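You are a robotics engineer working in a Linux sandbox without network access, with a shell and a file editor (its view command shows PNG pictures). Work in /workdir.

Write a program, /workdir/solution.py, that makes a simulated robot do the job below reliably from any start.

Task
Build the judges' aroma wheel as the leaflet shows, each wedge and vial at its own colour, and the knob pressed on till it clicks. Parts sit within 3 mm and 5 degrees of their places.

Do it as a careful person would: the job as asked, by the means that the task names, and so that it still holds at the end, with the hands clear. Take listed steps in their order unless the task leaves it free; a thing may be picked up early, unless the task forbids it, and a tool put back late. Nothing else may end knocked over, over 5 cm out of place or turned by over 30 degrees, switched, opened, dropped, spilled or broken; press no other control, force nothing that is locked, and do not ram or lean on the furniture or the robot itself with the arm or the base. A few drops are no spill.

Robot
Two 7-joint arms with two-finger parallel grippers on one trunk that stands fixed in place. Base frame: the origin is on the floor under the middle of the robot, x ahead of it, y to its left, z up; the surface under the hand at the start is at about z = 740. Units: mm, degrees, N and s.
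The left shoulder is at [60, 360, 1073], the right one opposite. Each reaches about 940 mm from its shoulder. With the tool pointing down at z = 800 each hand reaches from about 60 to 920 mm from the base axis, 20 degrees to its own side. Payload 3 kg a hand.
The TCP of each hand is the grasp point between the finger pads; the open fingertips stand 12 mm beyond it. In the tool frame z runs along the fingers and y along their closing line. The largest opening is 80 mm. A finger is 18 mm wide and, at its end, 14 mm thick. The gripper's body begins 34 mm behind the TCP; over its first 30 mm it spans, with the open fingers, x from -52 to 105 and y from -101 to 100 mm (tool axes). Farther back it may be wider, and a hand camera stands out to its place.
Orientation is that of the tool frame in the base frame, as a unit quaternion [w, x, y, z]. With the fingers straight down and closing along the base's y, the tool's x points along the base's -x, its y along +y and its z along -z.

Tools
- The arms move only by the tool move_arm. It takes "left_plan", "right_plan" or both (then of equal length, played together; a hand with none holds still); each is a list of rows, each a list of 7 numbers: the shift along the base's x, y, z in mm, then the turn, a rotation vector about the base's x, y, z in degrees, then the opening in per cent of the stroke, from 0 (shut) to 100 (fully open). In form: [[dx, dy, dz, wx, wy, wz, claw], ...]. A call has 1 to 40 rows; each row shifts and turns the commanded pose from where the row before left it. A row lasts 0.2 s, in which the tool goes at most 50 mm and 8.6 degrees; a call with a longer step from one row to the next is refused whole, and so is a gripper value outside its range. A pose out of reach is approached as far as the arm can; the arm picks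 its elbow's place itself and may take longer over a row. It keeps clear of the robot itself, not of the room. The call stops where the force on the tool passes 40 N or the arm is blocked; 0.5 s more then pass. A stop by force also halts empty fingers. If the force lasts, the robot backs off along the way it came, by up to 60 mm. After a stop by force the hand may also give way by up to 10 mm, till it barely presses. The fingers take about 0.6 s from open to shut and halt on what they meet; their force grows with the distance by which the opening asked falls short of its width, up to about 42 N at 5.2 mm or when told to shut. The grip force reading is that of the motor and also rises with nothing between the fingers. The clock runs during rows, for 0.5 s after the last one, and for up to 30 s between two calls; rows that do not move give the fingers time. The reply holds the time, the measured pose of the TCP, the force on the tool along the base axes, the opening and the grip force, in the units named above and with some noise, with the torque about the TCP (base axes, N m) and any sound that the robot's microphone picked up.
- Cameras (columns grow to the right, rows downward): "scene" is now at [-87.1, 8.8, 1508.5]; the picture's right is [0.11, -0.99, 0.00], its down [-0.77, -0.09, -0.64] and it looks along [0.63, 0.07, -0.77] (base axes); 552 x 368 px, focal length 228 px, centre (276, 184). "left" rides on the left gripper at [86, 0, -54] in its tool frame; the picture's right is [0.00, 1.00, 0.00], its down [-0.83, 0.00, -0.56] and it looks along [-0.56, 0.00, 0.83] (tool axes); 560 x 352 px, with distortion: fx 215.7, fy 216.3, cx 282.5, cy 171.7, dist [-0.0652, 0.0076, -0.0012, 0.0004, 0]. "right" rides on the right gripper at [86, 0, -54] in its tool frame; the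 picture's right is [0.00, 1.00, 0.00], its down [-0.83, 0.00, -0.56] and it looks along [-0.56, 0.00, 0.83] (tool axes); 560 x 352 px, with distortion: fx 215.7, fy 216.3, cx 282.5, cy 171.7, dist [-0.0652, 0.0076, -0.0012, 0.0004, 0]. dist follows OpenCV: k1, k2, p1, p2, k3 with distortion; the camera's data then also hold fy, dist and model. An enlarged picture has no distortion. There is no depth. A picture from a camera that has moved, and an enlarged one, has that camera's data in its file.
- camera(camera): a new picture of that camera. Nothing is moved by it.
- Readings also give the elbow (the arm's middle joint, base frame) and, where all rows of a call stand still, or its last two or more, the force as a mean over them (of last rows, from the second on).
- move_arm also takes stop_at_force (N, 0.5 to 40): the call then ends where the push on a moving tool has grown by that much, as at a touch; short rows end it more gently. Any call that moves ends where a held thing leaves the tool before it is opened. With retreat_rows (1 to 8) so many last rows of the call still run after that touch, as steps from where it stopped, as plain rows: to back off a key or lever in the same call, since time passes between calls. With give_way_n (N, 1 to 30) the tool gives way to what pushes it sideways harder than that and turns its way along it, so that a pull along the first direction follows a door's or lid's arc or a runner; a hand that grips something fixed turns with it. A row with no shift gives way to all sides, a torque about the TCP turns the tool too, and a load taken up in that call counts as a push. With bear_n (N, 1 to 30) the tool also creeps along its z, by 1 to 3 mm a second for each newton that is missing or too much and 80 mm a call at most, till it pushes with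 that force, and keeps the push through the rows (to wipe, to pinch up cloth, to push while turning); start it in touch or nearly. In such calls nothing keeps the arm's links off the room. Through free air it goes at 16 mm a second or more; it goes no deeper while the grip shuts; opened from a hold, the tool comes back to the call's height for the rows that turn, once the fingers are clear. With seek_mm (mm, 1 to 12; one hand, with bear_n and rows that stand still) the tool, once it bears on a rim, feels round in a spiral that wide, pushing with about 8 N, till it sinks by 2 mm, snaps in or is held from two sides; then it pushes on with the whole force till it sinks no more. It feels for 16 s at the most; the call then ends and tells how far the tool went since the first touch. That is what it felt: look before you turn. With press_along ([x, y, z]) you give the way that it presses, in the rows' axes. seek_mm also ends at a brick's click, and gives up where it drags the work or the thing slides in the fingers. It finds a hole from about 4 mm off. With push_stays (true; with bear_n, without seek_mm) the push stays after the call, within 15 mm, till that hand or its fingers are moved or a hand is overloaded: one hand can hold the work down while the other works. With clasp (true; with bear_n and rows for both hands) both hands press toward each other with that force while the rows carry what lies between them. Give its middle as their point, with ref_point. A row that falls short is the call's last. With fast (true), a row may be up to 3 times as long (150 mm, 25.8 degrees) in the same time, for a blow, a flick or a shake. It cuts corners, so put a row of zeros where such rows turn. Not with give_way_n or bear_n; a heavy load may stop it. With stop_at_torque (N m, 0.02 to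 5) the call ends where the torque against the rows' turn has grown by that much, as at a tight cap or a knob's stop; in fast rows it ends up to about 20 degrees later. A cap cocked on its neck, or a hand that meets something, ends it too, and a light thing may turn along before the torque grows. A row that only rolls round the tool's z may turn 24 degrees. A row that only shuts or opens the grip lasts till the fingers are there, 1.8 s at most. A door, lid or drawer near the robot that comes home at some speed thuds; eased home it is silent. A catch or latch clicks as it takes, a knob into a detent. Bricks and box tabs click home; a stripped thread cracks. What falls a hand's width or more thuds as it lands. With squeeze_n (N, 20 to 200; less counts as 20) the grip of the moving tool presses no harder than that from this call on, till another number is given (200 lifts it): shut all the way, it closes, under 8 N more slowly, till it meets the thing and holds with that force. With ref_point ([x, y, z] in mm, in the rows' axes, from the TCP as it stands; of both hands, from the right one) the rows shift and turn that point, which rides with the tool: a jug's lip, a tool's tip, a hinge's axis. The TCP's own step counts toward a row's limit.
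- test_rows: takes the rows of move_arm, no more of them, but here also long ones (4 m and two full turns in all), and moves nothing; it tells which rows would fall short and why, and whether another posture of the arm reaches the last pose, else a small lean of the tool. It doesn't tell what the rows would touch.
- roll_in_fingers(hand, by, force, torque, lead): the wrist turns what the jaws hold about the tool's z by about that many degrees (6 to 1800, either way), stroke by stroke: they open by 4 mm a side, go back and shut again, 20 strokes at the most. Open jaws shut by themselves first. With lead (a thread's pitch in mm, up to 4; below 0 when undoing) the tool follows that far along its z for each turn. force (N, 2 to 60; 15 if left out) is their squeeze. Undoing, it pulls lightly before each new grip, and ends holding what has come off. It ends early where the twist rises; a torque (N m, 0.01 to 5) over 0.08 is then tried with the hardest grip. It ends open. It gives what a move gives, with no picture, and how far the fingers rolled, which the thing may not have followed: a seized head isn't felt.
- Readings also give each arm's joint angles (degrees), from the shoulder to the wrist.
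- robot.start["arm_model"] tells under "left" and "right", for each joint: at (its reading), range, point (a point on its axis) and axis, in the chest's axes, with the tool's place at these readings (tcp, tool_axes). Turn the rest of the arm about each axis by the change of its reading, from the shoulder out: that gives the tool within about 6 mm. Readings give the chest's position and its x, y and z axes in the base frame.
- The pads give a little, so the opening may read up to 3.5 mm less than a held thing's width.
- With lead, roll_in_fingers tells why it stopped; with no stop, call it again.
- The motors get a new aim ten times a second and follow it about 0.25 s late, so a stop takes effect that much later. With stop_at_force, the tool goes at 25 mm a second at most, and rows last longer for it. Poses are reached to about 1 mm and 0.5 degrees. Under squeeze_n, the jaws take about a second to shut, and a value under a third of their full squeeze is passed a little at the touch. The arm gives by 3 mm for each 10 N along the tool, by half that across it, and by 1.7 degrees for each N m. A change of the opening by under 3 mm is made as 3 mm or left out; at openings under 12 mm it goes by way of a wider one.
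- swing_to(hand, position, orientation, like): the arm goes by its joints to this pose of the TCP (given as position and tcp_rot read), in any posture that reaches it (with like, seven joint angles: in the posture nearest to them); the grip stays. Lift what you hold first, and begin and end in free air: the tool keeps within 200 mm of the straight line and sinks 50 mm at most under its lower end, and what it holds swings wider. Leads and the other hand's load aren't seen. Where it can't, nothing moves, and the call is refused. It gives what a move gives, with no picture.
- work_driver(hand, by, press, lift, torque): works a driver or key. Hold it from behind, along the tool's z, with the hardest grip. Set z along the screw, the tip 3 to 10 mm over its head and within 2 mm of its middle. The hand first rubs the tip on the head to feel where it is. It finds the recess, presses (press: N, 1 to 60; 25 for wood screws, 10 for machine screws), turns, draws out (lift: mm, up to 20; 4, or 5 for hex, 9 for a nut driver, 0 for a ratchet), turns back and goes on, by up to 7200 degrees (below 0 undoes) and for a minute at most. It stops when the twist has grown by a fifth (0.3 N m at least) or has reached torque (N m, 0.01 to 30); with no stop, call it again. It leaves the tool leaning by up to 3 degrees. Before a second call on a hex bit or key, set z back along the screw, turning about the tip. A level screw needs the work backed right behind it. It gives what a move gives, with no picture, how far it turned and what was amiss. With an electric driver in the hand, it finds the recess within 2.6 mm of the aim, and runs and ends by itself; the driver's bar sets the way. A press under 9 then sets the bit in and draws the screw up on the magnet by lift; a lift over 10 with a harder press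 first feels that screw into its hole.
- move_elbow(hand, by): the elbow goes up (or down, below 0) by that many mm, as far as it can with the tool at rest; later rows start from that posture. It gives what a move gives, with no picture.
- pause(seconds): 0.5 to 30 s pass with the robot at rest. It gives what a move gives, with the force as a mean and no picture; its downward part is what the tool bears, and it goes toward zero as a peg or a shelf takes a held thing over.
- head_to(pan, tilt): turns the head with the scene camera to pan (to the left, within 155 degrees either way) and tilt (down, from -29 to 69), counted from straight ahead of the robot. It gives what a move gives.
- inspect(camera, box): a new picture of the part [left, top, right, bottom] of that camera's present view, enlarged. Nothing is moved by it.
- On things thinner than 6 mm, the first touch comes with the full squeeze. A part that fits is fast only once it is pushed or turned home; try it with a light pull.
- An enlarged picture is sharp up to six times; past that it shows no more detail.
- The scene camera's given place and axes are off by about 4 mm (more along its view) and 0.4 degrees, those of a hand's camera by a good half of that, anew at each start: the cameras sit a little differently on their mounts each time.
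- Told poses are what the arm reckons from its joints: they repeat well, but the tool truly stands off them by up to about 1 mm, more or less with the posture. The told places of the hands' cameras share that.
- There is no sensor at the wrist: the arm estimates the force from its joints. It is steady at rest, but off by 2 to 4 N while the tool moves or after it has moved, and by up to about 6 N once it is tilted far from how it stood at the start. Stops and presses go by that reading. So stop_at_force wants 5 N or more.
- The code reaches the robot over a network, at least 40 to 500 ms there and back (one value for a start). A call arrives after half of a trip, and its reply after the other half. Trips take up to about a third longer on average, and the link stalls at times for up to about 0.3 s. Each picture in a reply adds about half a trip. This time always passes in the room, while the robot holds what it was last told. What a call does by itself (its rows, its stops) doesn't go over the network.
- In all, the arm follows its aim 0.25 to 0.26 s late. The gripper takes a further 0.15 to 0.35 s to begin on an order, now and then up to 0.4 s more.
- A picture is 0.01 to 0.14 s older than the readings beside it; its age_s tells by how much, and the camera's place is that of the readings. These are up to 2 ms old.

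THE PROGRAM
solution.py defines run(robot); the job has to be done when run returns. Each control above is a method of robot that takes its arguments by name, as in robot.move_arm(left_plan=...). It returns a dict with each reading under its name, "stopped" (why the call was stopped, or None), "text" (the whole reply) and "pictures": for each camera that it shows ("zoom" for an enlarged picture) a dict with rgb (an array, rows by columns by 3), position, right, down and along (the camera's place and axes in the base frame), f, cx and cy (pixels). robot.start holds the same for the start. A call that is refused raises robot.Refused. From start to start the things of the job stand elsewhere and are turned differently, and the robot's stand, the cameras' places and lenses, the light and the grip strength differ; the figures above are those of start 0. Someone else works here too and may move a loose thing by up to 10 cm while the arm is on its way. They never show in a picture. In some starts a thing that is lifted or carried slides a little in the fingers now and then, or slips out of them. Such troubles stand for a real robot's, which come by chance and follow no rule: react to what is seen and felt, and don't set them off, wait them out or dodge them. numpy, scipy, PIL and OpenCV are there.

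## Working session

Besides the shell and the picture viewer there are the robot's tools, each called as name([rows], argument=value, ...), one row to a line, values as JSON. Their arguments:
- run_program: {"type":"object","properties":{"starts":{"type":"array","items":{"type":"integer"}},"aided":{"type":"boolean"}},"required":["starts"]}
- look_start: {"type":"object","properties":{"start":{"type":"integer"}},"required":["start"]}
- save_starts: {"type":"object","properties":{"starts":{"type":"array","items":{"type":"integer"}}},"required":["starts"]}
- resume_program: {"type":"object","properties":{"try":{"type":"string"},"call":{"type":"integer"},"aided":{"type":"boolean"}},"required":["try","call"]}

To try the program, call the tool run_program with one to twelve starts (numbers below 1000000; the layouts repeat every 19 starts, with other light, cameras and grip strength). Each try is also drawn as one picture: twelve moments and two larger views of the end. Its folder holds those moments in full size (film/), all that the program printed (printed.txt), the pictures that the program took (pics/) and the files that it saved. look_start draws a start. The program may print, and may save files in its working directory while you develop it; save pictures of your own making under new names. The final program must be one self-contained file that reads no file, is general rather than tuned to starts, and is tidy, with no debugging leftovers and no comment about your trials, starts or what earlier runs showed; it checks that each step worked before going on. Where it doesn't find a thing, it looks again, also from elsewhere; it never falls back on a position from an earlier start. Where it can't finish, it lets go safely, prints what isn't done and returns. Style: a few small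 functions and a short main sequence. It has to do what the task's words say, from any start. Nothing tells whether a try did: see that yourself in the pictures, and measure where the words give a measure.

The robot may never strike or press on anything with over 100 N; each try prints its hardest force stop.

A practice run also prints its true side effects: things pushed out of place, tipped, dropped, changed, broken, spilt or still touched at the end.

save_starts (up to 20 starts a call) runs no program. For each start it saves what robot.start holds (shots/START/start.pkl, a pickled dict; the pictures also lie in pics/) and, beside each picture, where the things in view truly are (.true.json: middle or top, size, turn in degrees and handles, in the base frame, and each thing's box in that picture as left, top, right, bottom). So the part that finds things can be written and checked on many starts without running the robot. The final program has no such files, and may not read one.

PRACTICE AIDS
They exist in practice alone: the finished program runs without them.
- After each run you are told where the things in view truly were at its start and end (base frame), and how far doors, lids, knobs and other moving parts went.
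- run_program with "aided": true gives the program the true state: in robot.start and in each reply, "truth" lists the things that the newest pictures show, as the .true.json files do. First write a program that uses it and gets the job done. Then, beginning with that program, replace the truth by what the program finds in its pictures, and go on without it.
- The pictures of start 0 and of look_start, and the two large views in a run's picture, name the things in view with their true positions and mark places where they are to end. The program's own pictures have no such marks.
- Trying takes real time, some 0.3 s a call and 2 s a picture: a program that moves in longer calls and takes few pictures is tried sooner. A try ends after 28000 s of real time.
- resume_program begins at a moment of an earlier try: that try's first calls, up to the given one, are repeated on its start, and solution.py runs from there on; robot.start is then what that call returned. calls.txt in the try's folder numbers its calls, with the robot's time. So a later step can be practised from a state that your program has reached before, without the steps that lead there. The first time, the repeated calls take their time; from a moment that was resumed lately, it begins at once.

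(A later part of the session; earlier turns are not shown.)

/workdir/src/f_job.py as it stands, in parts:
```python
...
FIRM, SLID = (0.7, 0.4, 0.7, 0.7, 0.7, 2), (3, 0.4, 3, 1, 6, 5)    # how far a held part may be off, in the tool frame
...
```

run_program(starts=[2,4,5,6,7,8,9,11], aided=true)

```text
start 2: the program ran to its end; ended at 427 s after 225 calls; force stops 0; side effects: none; picture: runs/016_start2/film.png
truly, at the start (base frame, mm): purple wedge middle [850.0, 288.0, 754.0], turned 179.0 degrees; purple aroma vial middle [702.0, -441.0, 771.0], turned -71.0 degrees; red wedge middle [747.0, -336.0, 754.0], turned 159.0 degrees; red aroma vial middle [458.0, -254.0, 771.0], turned -177.0 degrees; yellow wedge middle [583.0, 83.0, 754.0], turned 90.0 degrees; yellow aroma vial middle [524.0, -514.0, 771.0], turned 124.0 degrees; green wedge middle [538.0, 230.0, 754.0], turned 70.0 degrees; green aroma vial middle [496.0, -407.0, 771.0], turned 174.0 degrees; brown wedge middle [717.0, 99.0, 754.0], turned 114.0 degrees; brown aroma vial middle [522.0, -311.0, 771.0], turned 3.0 degrees; brass hub middle [722.0, -551.0, 750.0], turned 6.0 degrees; centre knob middle [875.0, -394.0, 754.0], turned -131.0 degrees; aroma wheel base middle [660.0, -100.0, 769.0], turned -90.0 degrees; vial rack middle [595.0, -390.0, 751.0], turned -90.0 degrees
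truly, at the end (base frame, mm): purple wedge middle [604.0, -100.0, 768.0], turned -90.0 degrees; purple aroma vial middle [597.0, -101.0, 794.0], turned 37.0 degrees; red wedge middle [643.0, -153.0, 768.0], turned -18.0 degrees; red aroma vial middle [641.0, -159.0, 794.0], turned -134.0 degrees; yellow wedge middle [706.0, -133.0, 768.0], turned 54.0 degrees; yellow aroma vial middle [712.0, -136.0, 794.0], turned 62.0 degrees; green wedge middle [706.0, -67.0, 768.0], turned 126.0 degrees; green aroma vial middle [712.0, -62.0, 794.0], turned 151.0 degrees; brown wedge middle [643.0, -47.0, 768.0], turned -162.0 degrees; brown aroma vial middle [641.0, -40.0, 794.0], turned 59.0 degrees; brass hub middle [660.0, -100.0, 773.0], turned 108.0 degrees; centre knob middle [660.0, -100.0, 813.0], turned -114.0 degrees; vial rack middle [595.0, -390.0, 751.0], turned -90.0 degrees
The aroma wheel is built.

start 4: the program ran to its end; ended at 434 s after 230 calls; force stops 0; side effects: none; picture: runs/016_start4/film.png
truly, at the start (base frame, mm): purple wedge middle [843.0, 217.0, 754.0], turned -74.0 degrees; purple aroma vial middle [481.0, -509.0, 771.0], turned 155.0 degrees; red wedge middle [698.0, -428.0, 754.0], turned 124.0 degrees; red aroma vial middle [387.0, -322.0, 771.0], turned -176.0 degrees; yellow wedge middle [542.0, 71.0, 754.0], turned -172.0 degrees; yellow aroma vial middle [555.0, -657.0, 771.0], turned 131.0 degrees; green wedge middle [678.0, 220.0, 754.0], turned 153.0 degrees; green aroma vial middle [478.0, -423.0, 771.0], turned -149.0 degrees; brown wedge middle [708.0, 66.0, 754.0], turned 21.0 degrees; brown aroma vial middle [471.0, -320.0, 771.0], turned 156.0 degrees; brass hub middle [368.0, -184.0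, 750.0], turned -118.0 degrees; centre knob middle [698.0, -637.0, 754.0], turned -146.0 degrees; aroma wheel base middle [610.0, -150.0, 769.0], turned -90.0 degrees; vial rack middle [545.0, -440.0, 751.0], turned -90.0 degrees
truly, at the end (base frame, mm): purple wedge middle [553.0, -150.0, 768.0], turned -90.0 degrees; purple aroma vial middle [547.0, -150.0, 794.0], turned -55.0 degrees; red wedge middle [593.0, -204.0, 768.0], turned -18.0 degrees; red aroma vial middle [591.0, -210.0, 794.0], turned -151.0 degrees; yellow wedge middle [656.0, -183.0, 768.0], turned 54.0 degrees; yellow aroma vial middle [662.0, -187.0, 794.0], turned 66.0 degrees; green wedge middle [656.0, -117.0, 768.0], turned 126.0 degrees; green aroma vial middle [661.0, -113.0, 794.0], turned -123.0 degrees; brown wedge middle [593.0, -96.0, 768.0], turned -162.0 degrees; brown aroma vial middle [591.0, -89.0, 794.0], turned -167.0 degrees; brass hub middle [610.0, -150.0, 773.0], turned -83.0 degrees; centre knob middle [610.0, -150.0, 813.0], turned -136.0 degrees; vial rack middle [545.0, -440.0, 751.0], turned -90.0 degrees
The aroma wheel is built.

start 5: the program ran to its end; ended at 410 s after 218 calls; force stops 0; side effects: none; picture: runs/016_start5/film.png
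truly, at the start (base frame, mm): purple wedge middle [682.0, 301.0, 754.0], turned -110.0 degrees; purple aroma vial middle [545.0, -492.0, 776.0], turned -90.0 degrees; red wedge middle [675.0, -378.0, 754.0], turned -105.0 degrees; red aroma vial middle [418.0, -186.0, 771.0], turned -118.0 degrees; yellow wedge middle [450.0, 35.0, 754.0], turned -179.0 degrees; yellow aroma vial middle [629.0, -518.0, 771.0], turned 131.0 degrees; green wedge middle [396.0, 185.0, 754.0], turned -17.0 degrees; green aroma vial middle [413.0, -339.0, 771.0], turned 116.0 degrees; brown wedge middle [612.0, 134.0, 754.0], turned 157.0 degrees; brown aroma vial middle [467.0, -413.0, 771.0], turned 140.0 degrees; brass hub middle [392.0, -561.0, 750.0], turned 19.0 degrees; centre knob middle [705.0, -606.0, 754.0], turned 143.0 degrees; vial rack middle [545.0, -440.0, 751.0], turned -90.0 degrees; aroma wheel base middle [610.0, -150.0, 769.0], turned -90.0 degrees
truly, at the end (base frame, mm): purple wedge middle [554.0, -150.0, 768.0], turned -90.0 degrees; purple aroma vial middle [546.0, -150.0, 794.0], turned 29.0 degrees; red wedge middle [593.0, -203.0, 768.0], turned -18.0 degrees; red aroma vial middle [591.0, -210.0, 794.0], turned -85.0 degrees; yellow wedge middle [656.0, -183.0, 768.0], turned 54.0 degrees; yellow aroma vial middle [662.0, -187.0, 794.0], turned 55.0 degrees; green wedge middle [656.0, -117.0, 768.0], turned 127.0 degrees; green aroma vial middle [661.0, -113.0, 794.0], turned 94.0 degrees; brown wedge middle [593.0, -97.0, 768.0], turned -162.0 degrees; brown aroma vial middle [590.0, -90.0, 794.0], turned 169.0 degrees; brass hub middle [610.0, -150.0, 773.0], turned 89.0 degrees; centre knob middle [610.0, -150.0, 813.0], turned -136.0 degrees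; vial rack middle [545.0, -440.0, 751.0], turned -90.0 degrees
The aroma wheel is built.

start 6: the program ran to its end; ended at 523 s after 285 calls; force stops 0; side effects: none; picture: runs/016_start6/film.png
truly, at the start (base frame, mm): purple wedge middle [840.0, 359.0, 754.0], turned 163.0 degrees; purple aroma vial middle [780.0, -480.0, 771.0], turned -8.0 degrees; red wedge middle [852.0, -343.0, 754.0], turned 83.0 degrees; red aroma vial middle [750.0, -317.0, 771.0], turned -57.0 degrees; yellow wedge middle [672.0, 171.0, 754.0], turned -179.0 degrees; yellow aroma vial middle [769.0, -436.0, 771.0], turned 167.0 degrees; green wedge middle [647.0, 306.0, 754.0], turned -64.0 degrees; green aroma vial middle [744.0, -366.0, 771.0], turned 46.0 degrees; brown wedge middle [858.0, 138.0, 754.0], turned -33.0 degrees; brown aroma vial middle [583.0, -355.0, 771.0], turned -155.0 degrees; brass hub middle [865.0, -468.0, 750.0], turned 54.0 degrees; centre knob middle [794.0, -569.0, 754.0], turned -128.0 degrees; vial rack middle [695.0, -390.0, 751.0], turned -90.0 degrees; aroma wheel base middle [760.0, -100.0, 769.0], turned -90.0 degrees
truly, at the end (base frame, mm): purple wedge middle [704.0, -100.0, 768.0], turned -90.0 degrees; purple aroma vial middle [697.0, -101.0, 794.0], turned 99.0 degrees; red wedge middle [743.0, -153.0, 768.0], turned -18.0 degrees; red aroma vial middle [741.0, -160.0, 794.0], turned 5.0 degrees; yellow wedge middle [805.0, -133.0, 768.0], turned 54.0 degrees; yellow aroma vial middle [811.0, -137.0, 794.0], turned 80.0 degrees; green wedge middle [806.0, -67.0, 768.0], turned 126.0 degrees; green aroma vial middle [812.0, -63.0, 794.0], turned 3.0 degrees; brown wedge middle [742.0, -46.0, 768.0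], turned -162.0 degrees; brown aroma vial middle [741.0, -39.0, 794.0], turned -145.0 degrees; brass hub middle [760.0, -100.0, 773.0], turned 20.0 degrees; centre knob middle [760.0, -100.0, 813.0], turned -95.0 degrees
The aroma wheel is built.

start 7: the program ran to its end; ended at 440 s after 255 calls; force stops 0; side effects: none; picture: runs/016_start7/film.png
truly, at the start (base frame, mm): purple wedge middle [784.0, 394.0, 754.0], turned 79.0 degrees; purple aroma vial middle [537.0, -230.0, 771.0], turned -35.0 degrees; red wedge middle [863.0, -290.0, 754.0], turned -175.0 degrees; red aroma vial middle [673.0, -196.0, 776.0], turned -69.0 degrees; yellow wedge middle [505.0, 166.0, 754.0], turned -148.0 degrees; yellow aroma vial middle [554.0, -329.0, 771.0], turned 84.0 degrees; green wedge middle [423.0, 332.0, 754.0], turned 39.0 degrees; green aroma vial middle [710.0, -293.0, 776.0], turned -69.0 degrees; brown wedge middle [700.0, 243.0, 754.0], turned 27.0 degrees; brown aroma vial middle [691.0, -244.0, 776.0], turned -69.0 degrees; brass hub middle [600.0, -230.0, 750.0], turned 89.0 degrees; centre knob middle [556.0, -505.0, 754.0], turned -102.0 degrees; aroma wheel base middle [710.0, 0.0, 769.0], turned -90.0 degrees; vial rack middle [710.0, -293.0, 751.0], turned -69.0 degrees
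truly, at the end (base frame, mm): purple wedge middle [654.0, 0.0, 768.0], turned -90.0 degrees; purple aroma vial middle [537.0, -230.0, 771.0], turned -35.0 degrees; red wedge middle [692.0, -54.0, 768.0], turned -18.0 degrees; red aroma vial middle [673.0, -196.0, 776.0], turned -69.0 degrees; yellow wedge middle [755.0, -34.0, 768.0], turned 54.0 degrees; yellow aroma vial middle [554.0, -329.0, 771.0], turned 84.0 degrees; green wedge middle [756.0, 33.0, 768.0], turned 125.0 degrees; green aroma vial middle [710.0, -293.0, 776.0], turned -69.0 degrees; brown wedge middle [693.0, 54.0, 768.0], turned -162.0 degrees; brown aroma vial middle [691.0, -244.0, 776.0], turned -69.0 degrees; brass hub middle [711.0, 0.0, 773.0], turned 123.0 degrees; centre knob middle [710.0, 0.0, 813.0], turned -113.0 degrees
Stopped: the brown vial is not to be found. Not done: brown vial, green vial, yellow vial, red vial, purple vial.

start 8: the program ran to its end; ended at 403 s after 213 calls; force stops 0; side effects: none; picture: runs/016_start8/film.png
truly, at the start (base frame, mm): purple wedge middle [752.0, 251.0, 754.0], turned -93.0 degrees; purple aroma vial middle [437.0, -414.0, 771.0], turned -107.0 degrees; red wedge middle [696.0, -371.0, 754.0], turned -5.0 degrees; red aroma vial middle [466.0, -126.0, 771.0], turned -63.0 degrees; yellow wedge middle [593.0, 130.0, 754.0], turned -16.0 degrees; yellow aroma vial middle [597.0, -439.0, 771.0], turned 131.0 degrees; green wedge middle [578.0, 297.0, 754.0], turned 90.0 degrees; green aroma vial middle [385.0, -377.0, 771.0], turned 117.0 degrees; brown wedge middle [728.0, 102.0, 754.0], turned 89.0 degrees; brown aroma vial middle [361.0, -231.0, 771.0], turned 2.0 degrees; brass hub middle [754.0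, -508.0, 750.0], turned 21.0 degrees; centre knob middle [594.0, -585.0, 754.0], turned 160.0 degrees; aroma wheel base middle [610.0, -100.0, 769.0], turned -90.0 degrees; vial rack middle [561.0, -376.0, 751.0], turned -90.0 degrees; leaflet middle [939.0, -106.0, 873.0], turned -97.0 degrees
truly, at the end (base frame, mm): purple wedge middle [554.0, -100.0, 768.0], turned -90.0 degrees; purple aroma vial middle [547.0, -100.0, 794.0], turned 55.0 degrees; red wedge middle [593.0, -153.0, 768.0], turned -18.0 degrees; red aroma vial middle [591.0, -161.0, 794.0], turned -142.0 degrees; yellow wedge middle [655.0, -133.0, 768.0], turned 54.0 degrees; yellow aroma vial middle [662.0, -137.0, 794.0], turned 45.0 degrees; green wedge middle [657.0, -67.0, 768.0], turned 126.0 degrees; green aroma vial middle [663.0, -62.0, 794.0], turned 173.0 degrees; brown wedge middle [593.0, -47.0, 768.0], turned -162.0 degrees; brown aroma vial middle [591.0, -41.0, 794.0], turned -10.0 degrees; brass hub middle [610.0, -100.0, 773.0], turned 84.0 degrees; centre knob middle [610.0, -100.0, 813.0], turned -108.0 degrees; vial rack middle [561.0, -376.0, 751.0], turned -90.0 degrees
The aroma wheel is built.

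start 9: the program ran to its end; ended at 18 s after 15 calls; force stops 0; side effects: none; picture: runs/016_start9/film.png
truly, at the start (base frame, mm): purple wedge middle [647.0, 470.0, 754.0], turned 33.0 degrees; purple aroma vial middle [639.0, -309.0, 771.0], turned 21.0 degrees; red wedge middle [714.0, -199.0, 754.0], turned -92.0 degrees; red aroma vial middle [507.0, -112.0, 771.0], turned -152.0 degrees; yellow wedge middle [428.0, 231.0, 754.0], turned 9.0 degrees; yellow aroma vial middle [585.0, -276.0, 771.0], turned 52.0 degrees; green wedge middle [416.0, 417.0, 754.0], turned -8.0 degrees; green aroma vial middle [590.0, -172.0, 771.0], turned 153.0 degrees; brown wedge middle [668.0, 297.0, 754.0], turned -120.0 degrees; brown aroma vial middle [379.0, -96.0, 771.0], turned -49.0 degrees; brass hub middle [446.0, -319.0, 750.0], turned 175.0 degrees; centre knob middle [810.0, -310.0, 754.0], turned 151.0 degrees; vial rack middle [545.0, -240.0, 751.0], turned -90.0 degrees; aroma wheel base middle [610.0, 50.0, 769.0], turned -90.0 degrees
truly, at the end (base frame, mm): purple wedge middle [647.0, 470.0, 754.0], turned 33.0 degrees; purple aroma vial middle [639.0, -309.0, 771.0], turned 21.0 degrees; red wedge middle [714.0, -199.0, 754.0], turned -92.0 degrees; red aroma vial middle [507.0, -112.0, 771.0], turned -152.0 degrees; yellow wedge middle [428.0, 231.0, 754.0], turned 9.0 degrees; yellow aroma vial middle [585.0, -276.0, 771.0], turned 52.0 degrees; green wedge middle [416.0, 417.0, 754.0], turned -8.0 degrees; green aroma vial middle [590.0, -172.0, 771.0], turned 153.0 degrees; brown wedge middle [668.0, 297.0, 754.0], turned -120.0 degrees; brown aroma vial middle [379.0, -96.0, 771.0], turned -49.0 degrees; brass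 hub middle [446.0, -319.0, 750.0], turned 175.0 degrees; centre knob middle [810.0, -310.0, 754.0], turned 151.0 degrees
Stopped: the base is not to be seen. Not done: purple wedge, red wedge, yellow wedge, green wedge, brown wedge, hub, knob, brown vial, green vial, yellow vial, red vial, purple vial.

start 11: the program ran to its end; ended at 544 s after 257 calls; force stops 0; side effects: none; picture: runs/016_start11/film.png
truly, at the start (base frame, mm): purple wedge middle [818.0, 388.0, 754.0], turned -10.0 degrees; purple aroma vial middle [774.0, -349.0, 771.0], turned 36.0 degrees; red wedge middle [776.0, -249.0, 754.0], turned -92.0 degrees; red aroma vial middle [479.0, -215.0, 771.0], turned -116.0 degrees; yellow wedge middle [582.0, 193.0, 754.0], turned 1.0 degrees; yellow aroma vial middle [675.0, -543.0, 771.0], turned -44.0 degrees; green wedge middle [545.0, 350.0, 754.0], turned 32.0 degrees; green aroma vial middle [426.0, -241.0, 771.0], turned 135.0 degrees; brown wedge middle [727.0, 251.0, 754.0], turned -86.0 degrees; brown aroma vial middle [527.0, -218.0, 771.0], turned 41.0 degrees; brass hub middle [806.0, -518.0, 750.0], turned 70.0 degrees; centre knob middle [800.0, -438.0, 754.0], turned -161.0 degrees; vial rack middle [595.0, -340.0, 751.0], turned -90.0 degrees; aroma wheel base middle [660.0, -50.0, 769.0], turned -90.0 degrees
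truly, at the end (base frame, mm): purple wedge middle [603.0, -50.0, 768.0], turned -90.0 degrees; purple aroma vial middle [597.0, -50.0, 794.0], turned 20.0 degrees; red wedge middle [643.0, -104.0, 768.0], turned -18.0 degrees; red aroma vial middle [641.0, -112.0, 794.0], turned -152.0 degrees; yellow wedge middle [706.0, -84.0, 768.0], turned 54.0 degrees; yellow aroma vial middle [712.0, -89.0, 794.0], turned -108.0 degrees; green wedge middle [706.0, -17.0, 768.0], turned 125.0 degrees; green aroma vial middle [712.0, -12.0, 794.0], turned 121.0 degrees; brown wedge middle [643.0, 3.0, 768.0], turned -162.0 degrees; brown aroma vial middle [640.0, 11.0, 794.0], turned 99.0 degrees; brass hub middle [660.0, -51.0, 773.0], turned 110.0 degrees; centre knob middle [660.0, -50.0, 813.0], turned -40.0 degrees
The aroma wheel is built.
```

```bash
cd /workdir && ls runs/016_start2; cat runs/016_start2/printed.txt | head; cat > ev.sh <<'E'
#!/bin/bash
for d in runs/$1_start${2:-*}; do echo "== $d $(tail -1 $d/log.txt | cut -c1-20) $(head -c 150 $d/printed.txt)"; grep -a "MOVED\|SLID\|LOST\|SEEK\|MISSED\|HUNT\|REACH\|ROOM\|heard: [^s]\|short\|left the\|blocked\|RETRY" $d/log.txt | cut -c1-${W:-210} | head -${N:-14}; done
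E
chmod +x ev.sh; ./ev.sh 016; cat runs/016_start9/log.txt | cut -c1-200
```

```text
calls.txt
film
film.png
log.txt
pics
printed.txt
snaps.pkl
solution.py
The aroma wheel is built.
== runs/016_start11 [257 544s 756r] end The aroma wheel is built.
[21 40s 60r] MOVED leaflet [1060.0, 260.0, 768.0] 0 -> [979.0, -97.0, 873.0] 0
[67 142s 193r] MOVED leaflet [979.0, -97.0, 873.0] 0 -> [1060.0, 260.0, 768.0] 0
[70 153s 215r] SEEK gap green wedge [0.7 0.8 0.5]
[73 156s 219r] MOVED leaflet [1060.0, 260.0, 768.0] 0 -> [979.0, -97.0, 873.0] 0
[73 156s 219r] MOVED leaflet [979.0, -97.0, 873.0] 0 -> [1060.0, 260.0, 768.0] 0
[77 162s 225r] MOVED leaflet [1060.0, 260.0, 768.0] 0 -> [979.0, -97.0, 873.0] 0
[94 198s 263r] MOVED leaflet [979.0, -97.0, 873.0] 0 -> [1060.0, -610.0, 768.0] 0
[100 212s 284r] MOVED leaflet [1060.0, -610.0, 768.0] 0 -> [979.0, -97.0, 873.0] 0
[105 224s 306r] ROOM knob
[108 229s 312r] MOVED leaflet [979.0, -97.0, 873.0] 0 -> [1060.0, -610.0, 768.0] 0
[115 245s 334r] SLID [81.7 80.9 81.8 82.  65.2 67.8 71.2 67.3 68.3 51.2] [-1.5 -0.2  0.9  0.   0.5  0.9] at [389.3 129.2 804.6] up1.00 h29 ERR [-0.6 -0.5 -0.5] tilt1
[122 260s 355r] MOVED leaflet [1060.0, -610.0, 768.0] 0 -> [979.0, -97.0, 873.0] 0
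[164 353s 471r] SLID [86.5 86.8 84.6 86.1 53.7 87.5 36.2 50.1 57.6 27.8] [-1.7  0.2  0.3  0.2  1.9 -0.8] at [659.1 -52.5 844.3] up1.00 h11 ERR [ 0.3  0.6 -0.7] tilt0
[208 436s 600r] MOVED leaflet [979.0, -97.0, 873.0] 0 -> [1060.0, -610.0, 768.0] 0
== runs/016_start2 [225 427s 664r] end The aroma wheel is built.
[14 23s 41r] MOVED leaflet [1060.0, 210.0, 768.0] 0 -> [994.0, -103.0, 873.0] 0
[66 123s 180r] MOVED leaflet [994.0, -103.0, 873.0] 0 -> [1060.0, 210.0, 768.0] 0
[71 131s 191r] MOVED leaflet [1060.0, 210.0, 768.0] 0 -> [994.0, -103.0, 873.0] 0
[71 131s 191r] MOVED leaflet [994.0, -103.0, 873.0] 0 -> [1060.0, 210.0, 768.0] 0
[75 140s 203r] MOVED leaflet [1060.0, 210.0, 768.0] 0 -> [994.0, -103.0, 873.0] 0
[75 140s 203r] MOVED leaflet [994.0, -103.0, 873.0] 0 -> [1060.0, 210.0, 768.0] 0
[81 153s 221r] MOVED leaflet [1060.0, 210.0, 768.0] 0 -> [994.0, -103.0, 873.0] 0
[91 170s 239r] MOVED leaflet [994.0, -103.0, 873.0] 0 -> [1060.0, -660.0, 768.0] 0
[98 184s 255r] MOVED leaflet [1060.0, -660.0, 768.0] 0 -> [994.0, -103.0, 873.0] 0
[101 197s 288r] SEEK gap hub [-0.5 -1.6 -2. ]
[108 205s 301r] MOVED leaflet [994.0, -103.0, 873.0] 0 -> [1060.0, -660.0, 768.0] 0
[142 267s 387r] MOVED leaflet [1060.0, -660.0, 768.0] 0 -> [994.0, -103.0, 873.0] 0
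[145 290s 447r] SEEK gap knob [-1.  -2.7 -1. ]
[213 400s 618r] MOVED leaflet [994.0, -103.0, 873.0] 0 -> [1060.0, -660.0, 768.0] 0
== runs/016_start4 [230 434s 644r] end The aroma wheel is built.
[20 36s 56r] MOVED leaflet [1010.0, 160.0, 768.0] 0 -> [892.0, -230.0, 873.0] 0
[23 57s 97r] SEEK gap purple wedge [-2.2  0.9 -0.4]
[31 71s 113r] MOVED leaflet [892.0, -230.0, 873.0] 0 -> [1010.0, -710.0, 768.0] 0
[38 86s 136r] MOVED leaflet [1010.0, -710.0, 768.0] 0 -> [892.0, -230.0, 873.0] 0
[38 86s 136r] SLID [72.7 74.7 74.9 79.1 74.9 64.8 76.1 35.9 34.4 28.5] [ 0.4  0.  -0.2 -0.8  0.2  3.4] at [ 591.5 -211.9  807.7] up1.00 h-112 ERR [-0.1 -0.4  0.2] tilt0 yaw0.4
[56 127s 197r] SEEK gap yellow wedge [ 0.6 -0.2 -0.7]
[64 141s 214r] MOVED leaflet [892.0, -230.0, 873.0] 0 -> [1010.0, 160.0, 768.0] 0
[70 153s 228r] MOVED leaflet [1010.0, 160.0, 768.0] 0 -> [892.0, -230.0, 873.0] 0
[70 153s 228r] MOVED leaflet [892.0, -230.0, 873.0] 0 -> [1010.0, 160.0, 768.0] 0
[75 161s 238r] MOVED leaflet [1010.0, 160.0, 768.0] 0 -> [892.0, -230.0, 873.0] 0
[75 161s 238r] MOVED leaflet [892.0, -230.0, 873.0] 0 -> [1010.0, 160.0, 768.0] 0
[78 166s 242r] MOVED leaflet [1010.0, 160.0, 768.0] 0 -> [892.0, -230.0, 873.0] 0
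[109 223s 324r] MOVED leaflet [892.0, -230.0, 873.0] 0 -> [1010.0, -710.0, 768.0] 0
[109 223s 324r] MOVED leaflet [1010.0, -710.0, 768.0] 0 -> [892.0, -230.0, 873.0] 0
== runs/016_start5 [218 410s 581r] end The aroma wheel is built.
[20 36s 54r] MOVED leaflet [1010.0, 160.0, 768.0] 0 -> [861.0, -256.0, 873.0] 0
[67 123s 164r] MOVED leaflet [861.0, -256.0, 873.0] 0 -> [1010.0, 160.0, 768.0] 0
[72 132s 178r] MOVED leaflet [1010.0, 160.0, 768.0] 0 -> [861.0, -256.0, 873.0] 0
[72 132s 178r] MOVED leaflet [861.0, -256.0, 873.0] 0 -> [1010.0, 160.0, 768.0] 0
[82 153s 198r] MOVED leaflet [1010.0, 160.0, 768.0] 0 -> [861.0, -256.0, 873.0] 0
[106 196s 250r] MOVED leaflet [861.0, -256.0, 873.0] 0 -> [1010.0, -710.0, 768.0] 0
[106 196s 250r] MOVED leaflet [1010.0, -710.0, 768.0] 0 -> [861.0, -256.0, 873.0] 0
[126 232s 301r] MOVED leaflet [861.0, -256.0, 873.0] 0 -> [1010.0, -710.0, 768.0] 0
[126 232s 301r] MOVED leaflet [1010.0, -710.0, 768.0] 0 -> [861.0, -256.0, 873.0] 0
[133 244s 316r] MOVED leaflet [861.0, -256.0, 873.0] 0 -> [1010.0, -710.0, 768.0] 0
[133 244s 316r] MOVED leaflet [1010.0, -710.0, 768.0] 0 -> [861.0, -256.0, 873.0] 0
[142 279s 386r] SEEK gap knob [-0.1 -4.2 -2. ]
[169 323s 454r] MOVED leaflet [861.0, -256.0, 873.0] 0 -> [1010.0, 160.0, 768.0] 0
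[174 332s 470r] MOVED leaflet [1010.0, 160.0, 768.0] 0 -> [861.0, -256.0, 873.0] 0
== runs/016_start6 [285 522s 706r] end The aroma wheel is built.
[35 69s 101r] MOVED leaflet [1160.0, 210.0, 768.0] 0 -> [1070.0, -88.0, 873.0] 0
[44 85s 122r] MOVED leaflet [1070.0, -88.0, 873.0] 0 -> [1160.0, -660.0, 768.0] 0
[50 98s 136r] MOVED leaflet [1160.0, -660.0, 768.0] 0 -> [1070.0, -88.0, 873.0] 0
[114 221s 286r] MOVED leaflet [1070.0, -88.0, 873.0] 0 -> [1160.0, 210.0, 768.0] 0
[119 229s 298r] MOVED leaflet [1160.0, 210.0, 768.0] 0 -> [1070.0, -88.0, 873.0] 0
[119 229s 298r] MOVED leaflet [1070.0, -88.0, 873.0] 0 -> [1160.0, 210.0, 768.0] 0
[125 241s 311r] MOVED leaflet [1160.0, 210.0, 768.0] 0 -> [1070.0, -88.0, 873.0] 0
[125 241s 311r] MOVED leaflet [1070.0, -88.0, 873.0] 0 -> [1160.0, 210.0, 768.0] 0
[146 284s 367r] MOVED leaflet [1160.0, 210.0, 768.0] 0 -> [1070.0, -88.0, 873.0] 0
[154 297s 382r] MOVED leaflet [1070.0, -88.0, 873.0] 0 -> [1160.0, -660.0, 768.0] 0
[154 297s 382r] MOVED leaflet [1160.0, -660.0, 768.0] 0 -> [1070.0, -88.0, 873.0] 0
[168 323s 421r] MOVED leaflet [1070.0, -88.0, 873.0] 0 -> [1160.0, -660.0, 768.0] 0
[203 385s 500r] MOVED leaflet [1160.0, -660.0, 768.0] 0 -> [1070.0, -88.0, 873.0] 0
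[232 432s 574r] MOVED leaflet [1070.0, -88.0, 873.0] 0 -> [1160.0, 210.0, 768.0] 0
== runs/016_start7 [255 440s 609r] end Stopped: the brown vial is not to be found. Not done: brown vial, green vial, yellow vial, red vial, purple vial.
[21 37s 63r] MOVED leaflet [1110.0, 310.0, 768.0] 0 -> [1062.0, -69.0, 873.0] 0
[30 55s 82r] MOVED leaflet [1062.0, -69.0, 873.0] 0 -> [1110.0, -560.0, 768.0] 0
[37 72s 107r] MOVED leaflet [1110.0, -560.0, 768.0] 0 -> [1062.0, -69.0, 873.0] 0
[67 129s 182r]   move left 17 {} [589.5 185.8 838.2] F[0.6, 0.4, 2.1] o0.0 J[20, 24, -3, 123, 18, 37, -116] stopped in row 9 (left hand): the held thing left the tool; the commanded pose is now the measured one
[67 129s 182r] LOST green wedge
[70 132s 185r] HUNT green wedge
[85 162s 227r] MOVED leaflet [1062.0, -69.0, 873.0] 0 -> [1110.0, 310.0, 768.0] 0
[90 170s 237r] MOVED leaflet [1110.0, 310.0, 768.0] 0 -> [1062.0, -69.0, 873.0] 0
[90 170s 237r] MOVED leaflet [1062.0, -69.0, 873.0] 0 -> [1110.0, 310.0, 768.0] 0
[100 191s 261r] MOVED leaflet [1110.0, 310.0, 768.0] 0 -> [1062.0, -69.0, 873.0] 0
[114 217s 299r]   move right 10 {} [ 616.2 -197.6  837.5] F[0.8, 0.4, -0.4] o0.0 J[-4, 28, 20, 120, -16, 35, -9] stopped in row 4 (right hand): the held thing left the tool; the commanded pose is now the measur
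[114 217s 299r] LOST hub
[117 220s 302r] HUNT hub
[131 242s 333r] MISSED hub
== runs/016_start8 [213 403s 553r] end The aroma wheel is built.
[14 22s 40r] MOVED leaflet [1010.0, 210.0, 768.0] 0 -> [939.0, -106.0, 873.0] 0
[30 54s 83r] MOVED leaflet [939.0, -106.0, 873.0] 0 -> [1010.0, -660.0, 768.0] 0
[36 66s 97r] MOVED leaflet [1010.0, -660.0, 768.0] 0 -> [939.0, -106.0, 873.0] 0
[45 81s 117r] MOVED leaflet [939.0, -106.0, 873.0] 0 -> [1010.0, 210.0, 768.0] 0
[52 96s 134r] MOVED leaflet [1010.0, 210.0, 768.0] 0 -> [939.0, -106.0, 873.0] 0
[52 96s 134r] SLID [79.  79.2 59.9 74.3 54.  68.1 69.2 39.5 37.3 34.6] [-0.2 -0.1  1.  -0.7  0.4  0.2] at [ 661.2 -137.9  805.4] up1.00 h-36 ERR [-0.6 -0.4 -1.3] tilt1 yaw-0.3
[61 115s 156r] MOVED leaflet [939.0, -106.0, 873.0] 0 -> [1010.0, 210.0, 768.0] 0
[67 128s 175r] MOVED leaflet [1010.0, 210.0, 768.0] 0 -> [939.0, -106.0, 873.0] 0
[67 128s 175r] MOVED leaflet [939.0, -106.0, 873.0] 0 -> [1010.0, 210.0, 768.0] 0
[72 136s 184r] MOVED leaflet [1010.0, 210.0, 768.0] 0 -> [939.0, -106.0, 873.0] 0
[72 136s 184r] MOVED leaflet [939.0, -106.0, 873.0] 0 -> [1010.0, 210.0, 768.0] 0
[75 140s 188r] MOVED leaflet [1010.0, 210.0, 768.0] 0 -> [939.0, -106.0, 873.0] 0
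[75 140s 188r] MOVED leaflet [939.0, -106.0, 873.0] 0 -> [1010.0, 210.0, 768.0] 0
[81 153s 201r] MOVED leaflet [1010.0, 210.0, 768.0] 0 -> [939.0, -106.0, 873.0] 0
== runs/016_start9 [15 16s 34r] end Stopped: the base is not to be seen. Not done: purple wedge, red wedge, yellow wedge, green wedge, brown wedge, hub, knob, brown vial, green vial, yel
[1 3s 3r]   move right 13 {} [ 400.1 -599.3 1079.8] F[0.2, 1.7, -3.1] o80.0 J[0, -40, -38, 153, -18, 44, -23] 
[2 5s 4r]   elbow right [ 400.  -599.3 1080.3] F[-1.7, 2.6, -1.9] o80.0 J[-28, -32, -10, 153, 10, 43, -44] 
[3 7s 6r]   move left 8 {} [ 399.9  600.9 1080. ] F[-0.5, 1.5, -1.2] o80.0 J[-15, -34, -24, 153, -2, 42, -36] 
[4 8s 8r]   elbow left [ 400.   600.3 1079.6] F[-0.1, 1.0, -1.4] o80.0 J[-28, -32, -10, 153, 10, 43, -44] 
[5 8s 14r] camera right [ 87.1   0.1 -52.3] 0.92
[6 8s 15r] camera left [ 84.4   0.4 -51.3] 0.94
[9 10s 22r] base 0 0.59 at [604.3  49.  740. ] up1.00 h-180
[9 10s 22r] base -4 0.59 at [604.3  49.  740. ] up1.00 h-180
[9 10s 22r] base 4 0.59 at [604.3  49.  740. ] up1.00 h-180
[9 10s 22r] base -8 0.58 at [604.3  49.  740. ] up1.00 h-180
[9 10s 22r] base 8 0.59 at [604.3  49.  740. ] up1.00 h-180
[12 13s 28r] base 0 0.55 at [603.9  47.3 740. ] up1.00 h-180
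[12 13s 28r] base -4 0.54 at [603.9  47.3 740. ] up1.00 h-180
[12 13s 28r] base 4 0.41 at [604.2  47.3 740. ] up1.00 h-170
[12 13s 28r] base -8 0.54 at [603.9  47.3 740. ] up1.00 h-180
[12 13s 28r] base 8 0.41 at [604.2  47.2 740. ] up1.00 h-169
[15 16s 34r] base 0 0.62 at [604.4  50.7 740. ] up1.00 h-180
[15 16s 34r] base -4 0.61 at [604.4  50.7 740. ] up1.00 h-180
[15 16s 34r] base 4 0.62 at [604.4  50.7 740. ] up1.00 h-180
[15 16s 34r] base -8 0.61 at [604.4  50.7 740. ] up1.00 h-180
[15 16s 34r] base 8 0.61 at [604.4  50.7 740. ] up1.00 h-180
[15 16s 34r] end
```

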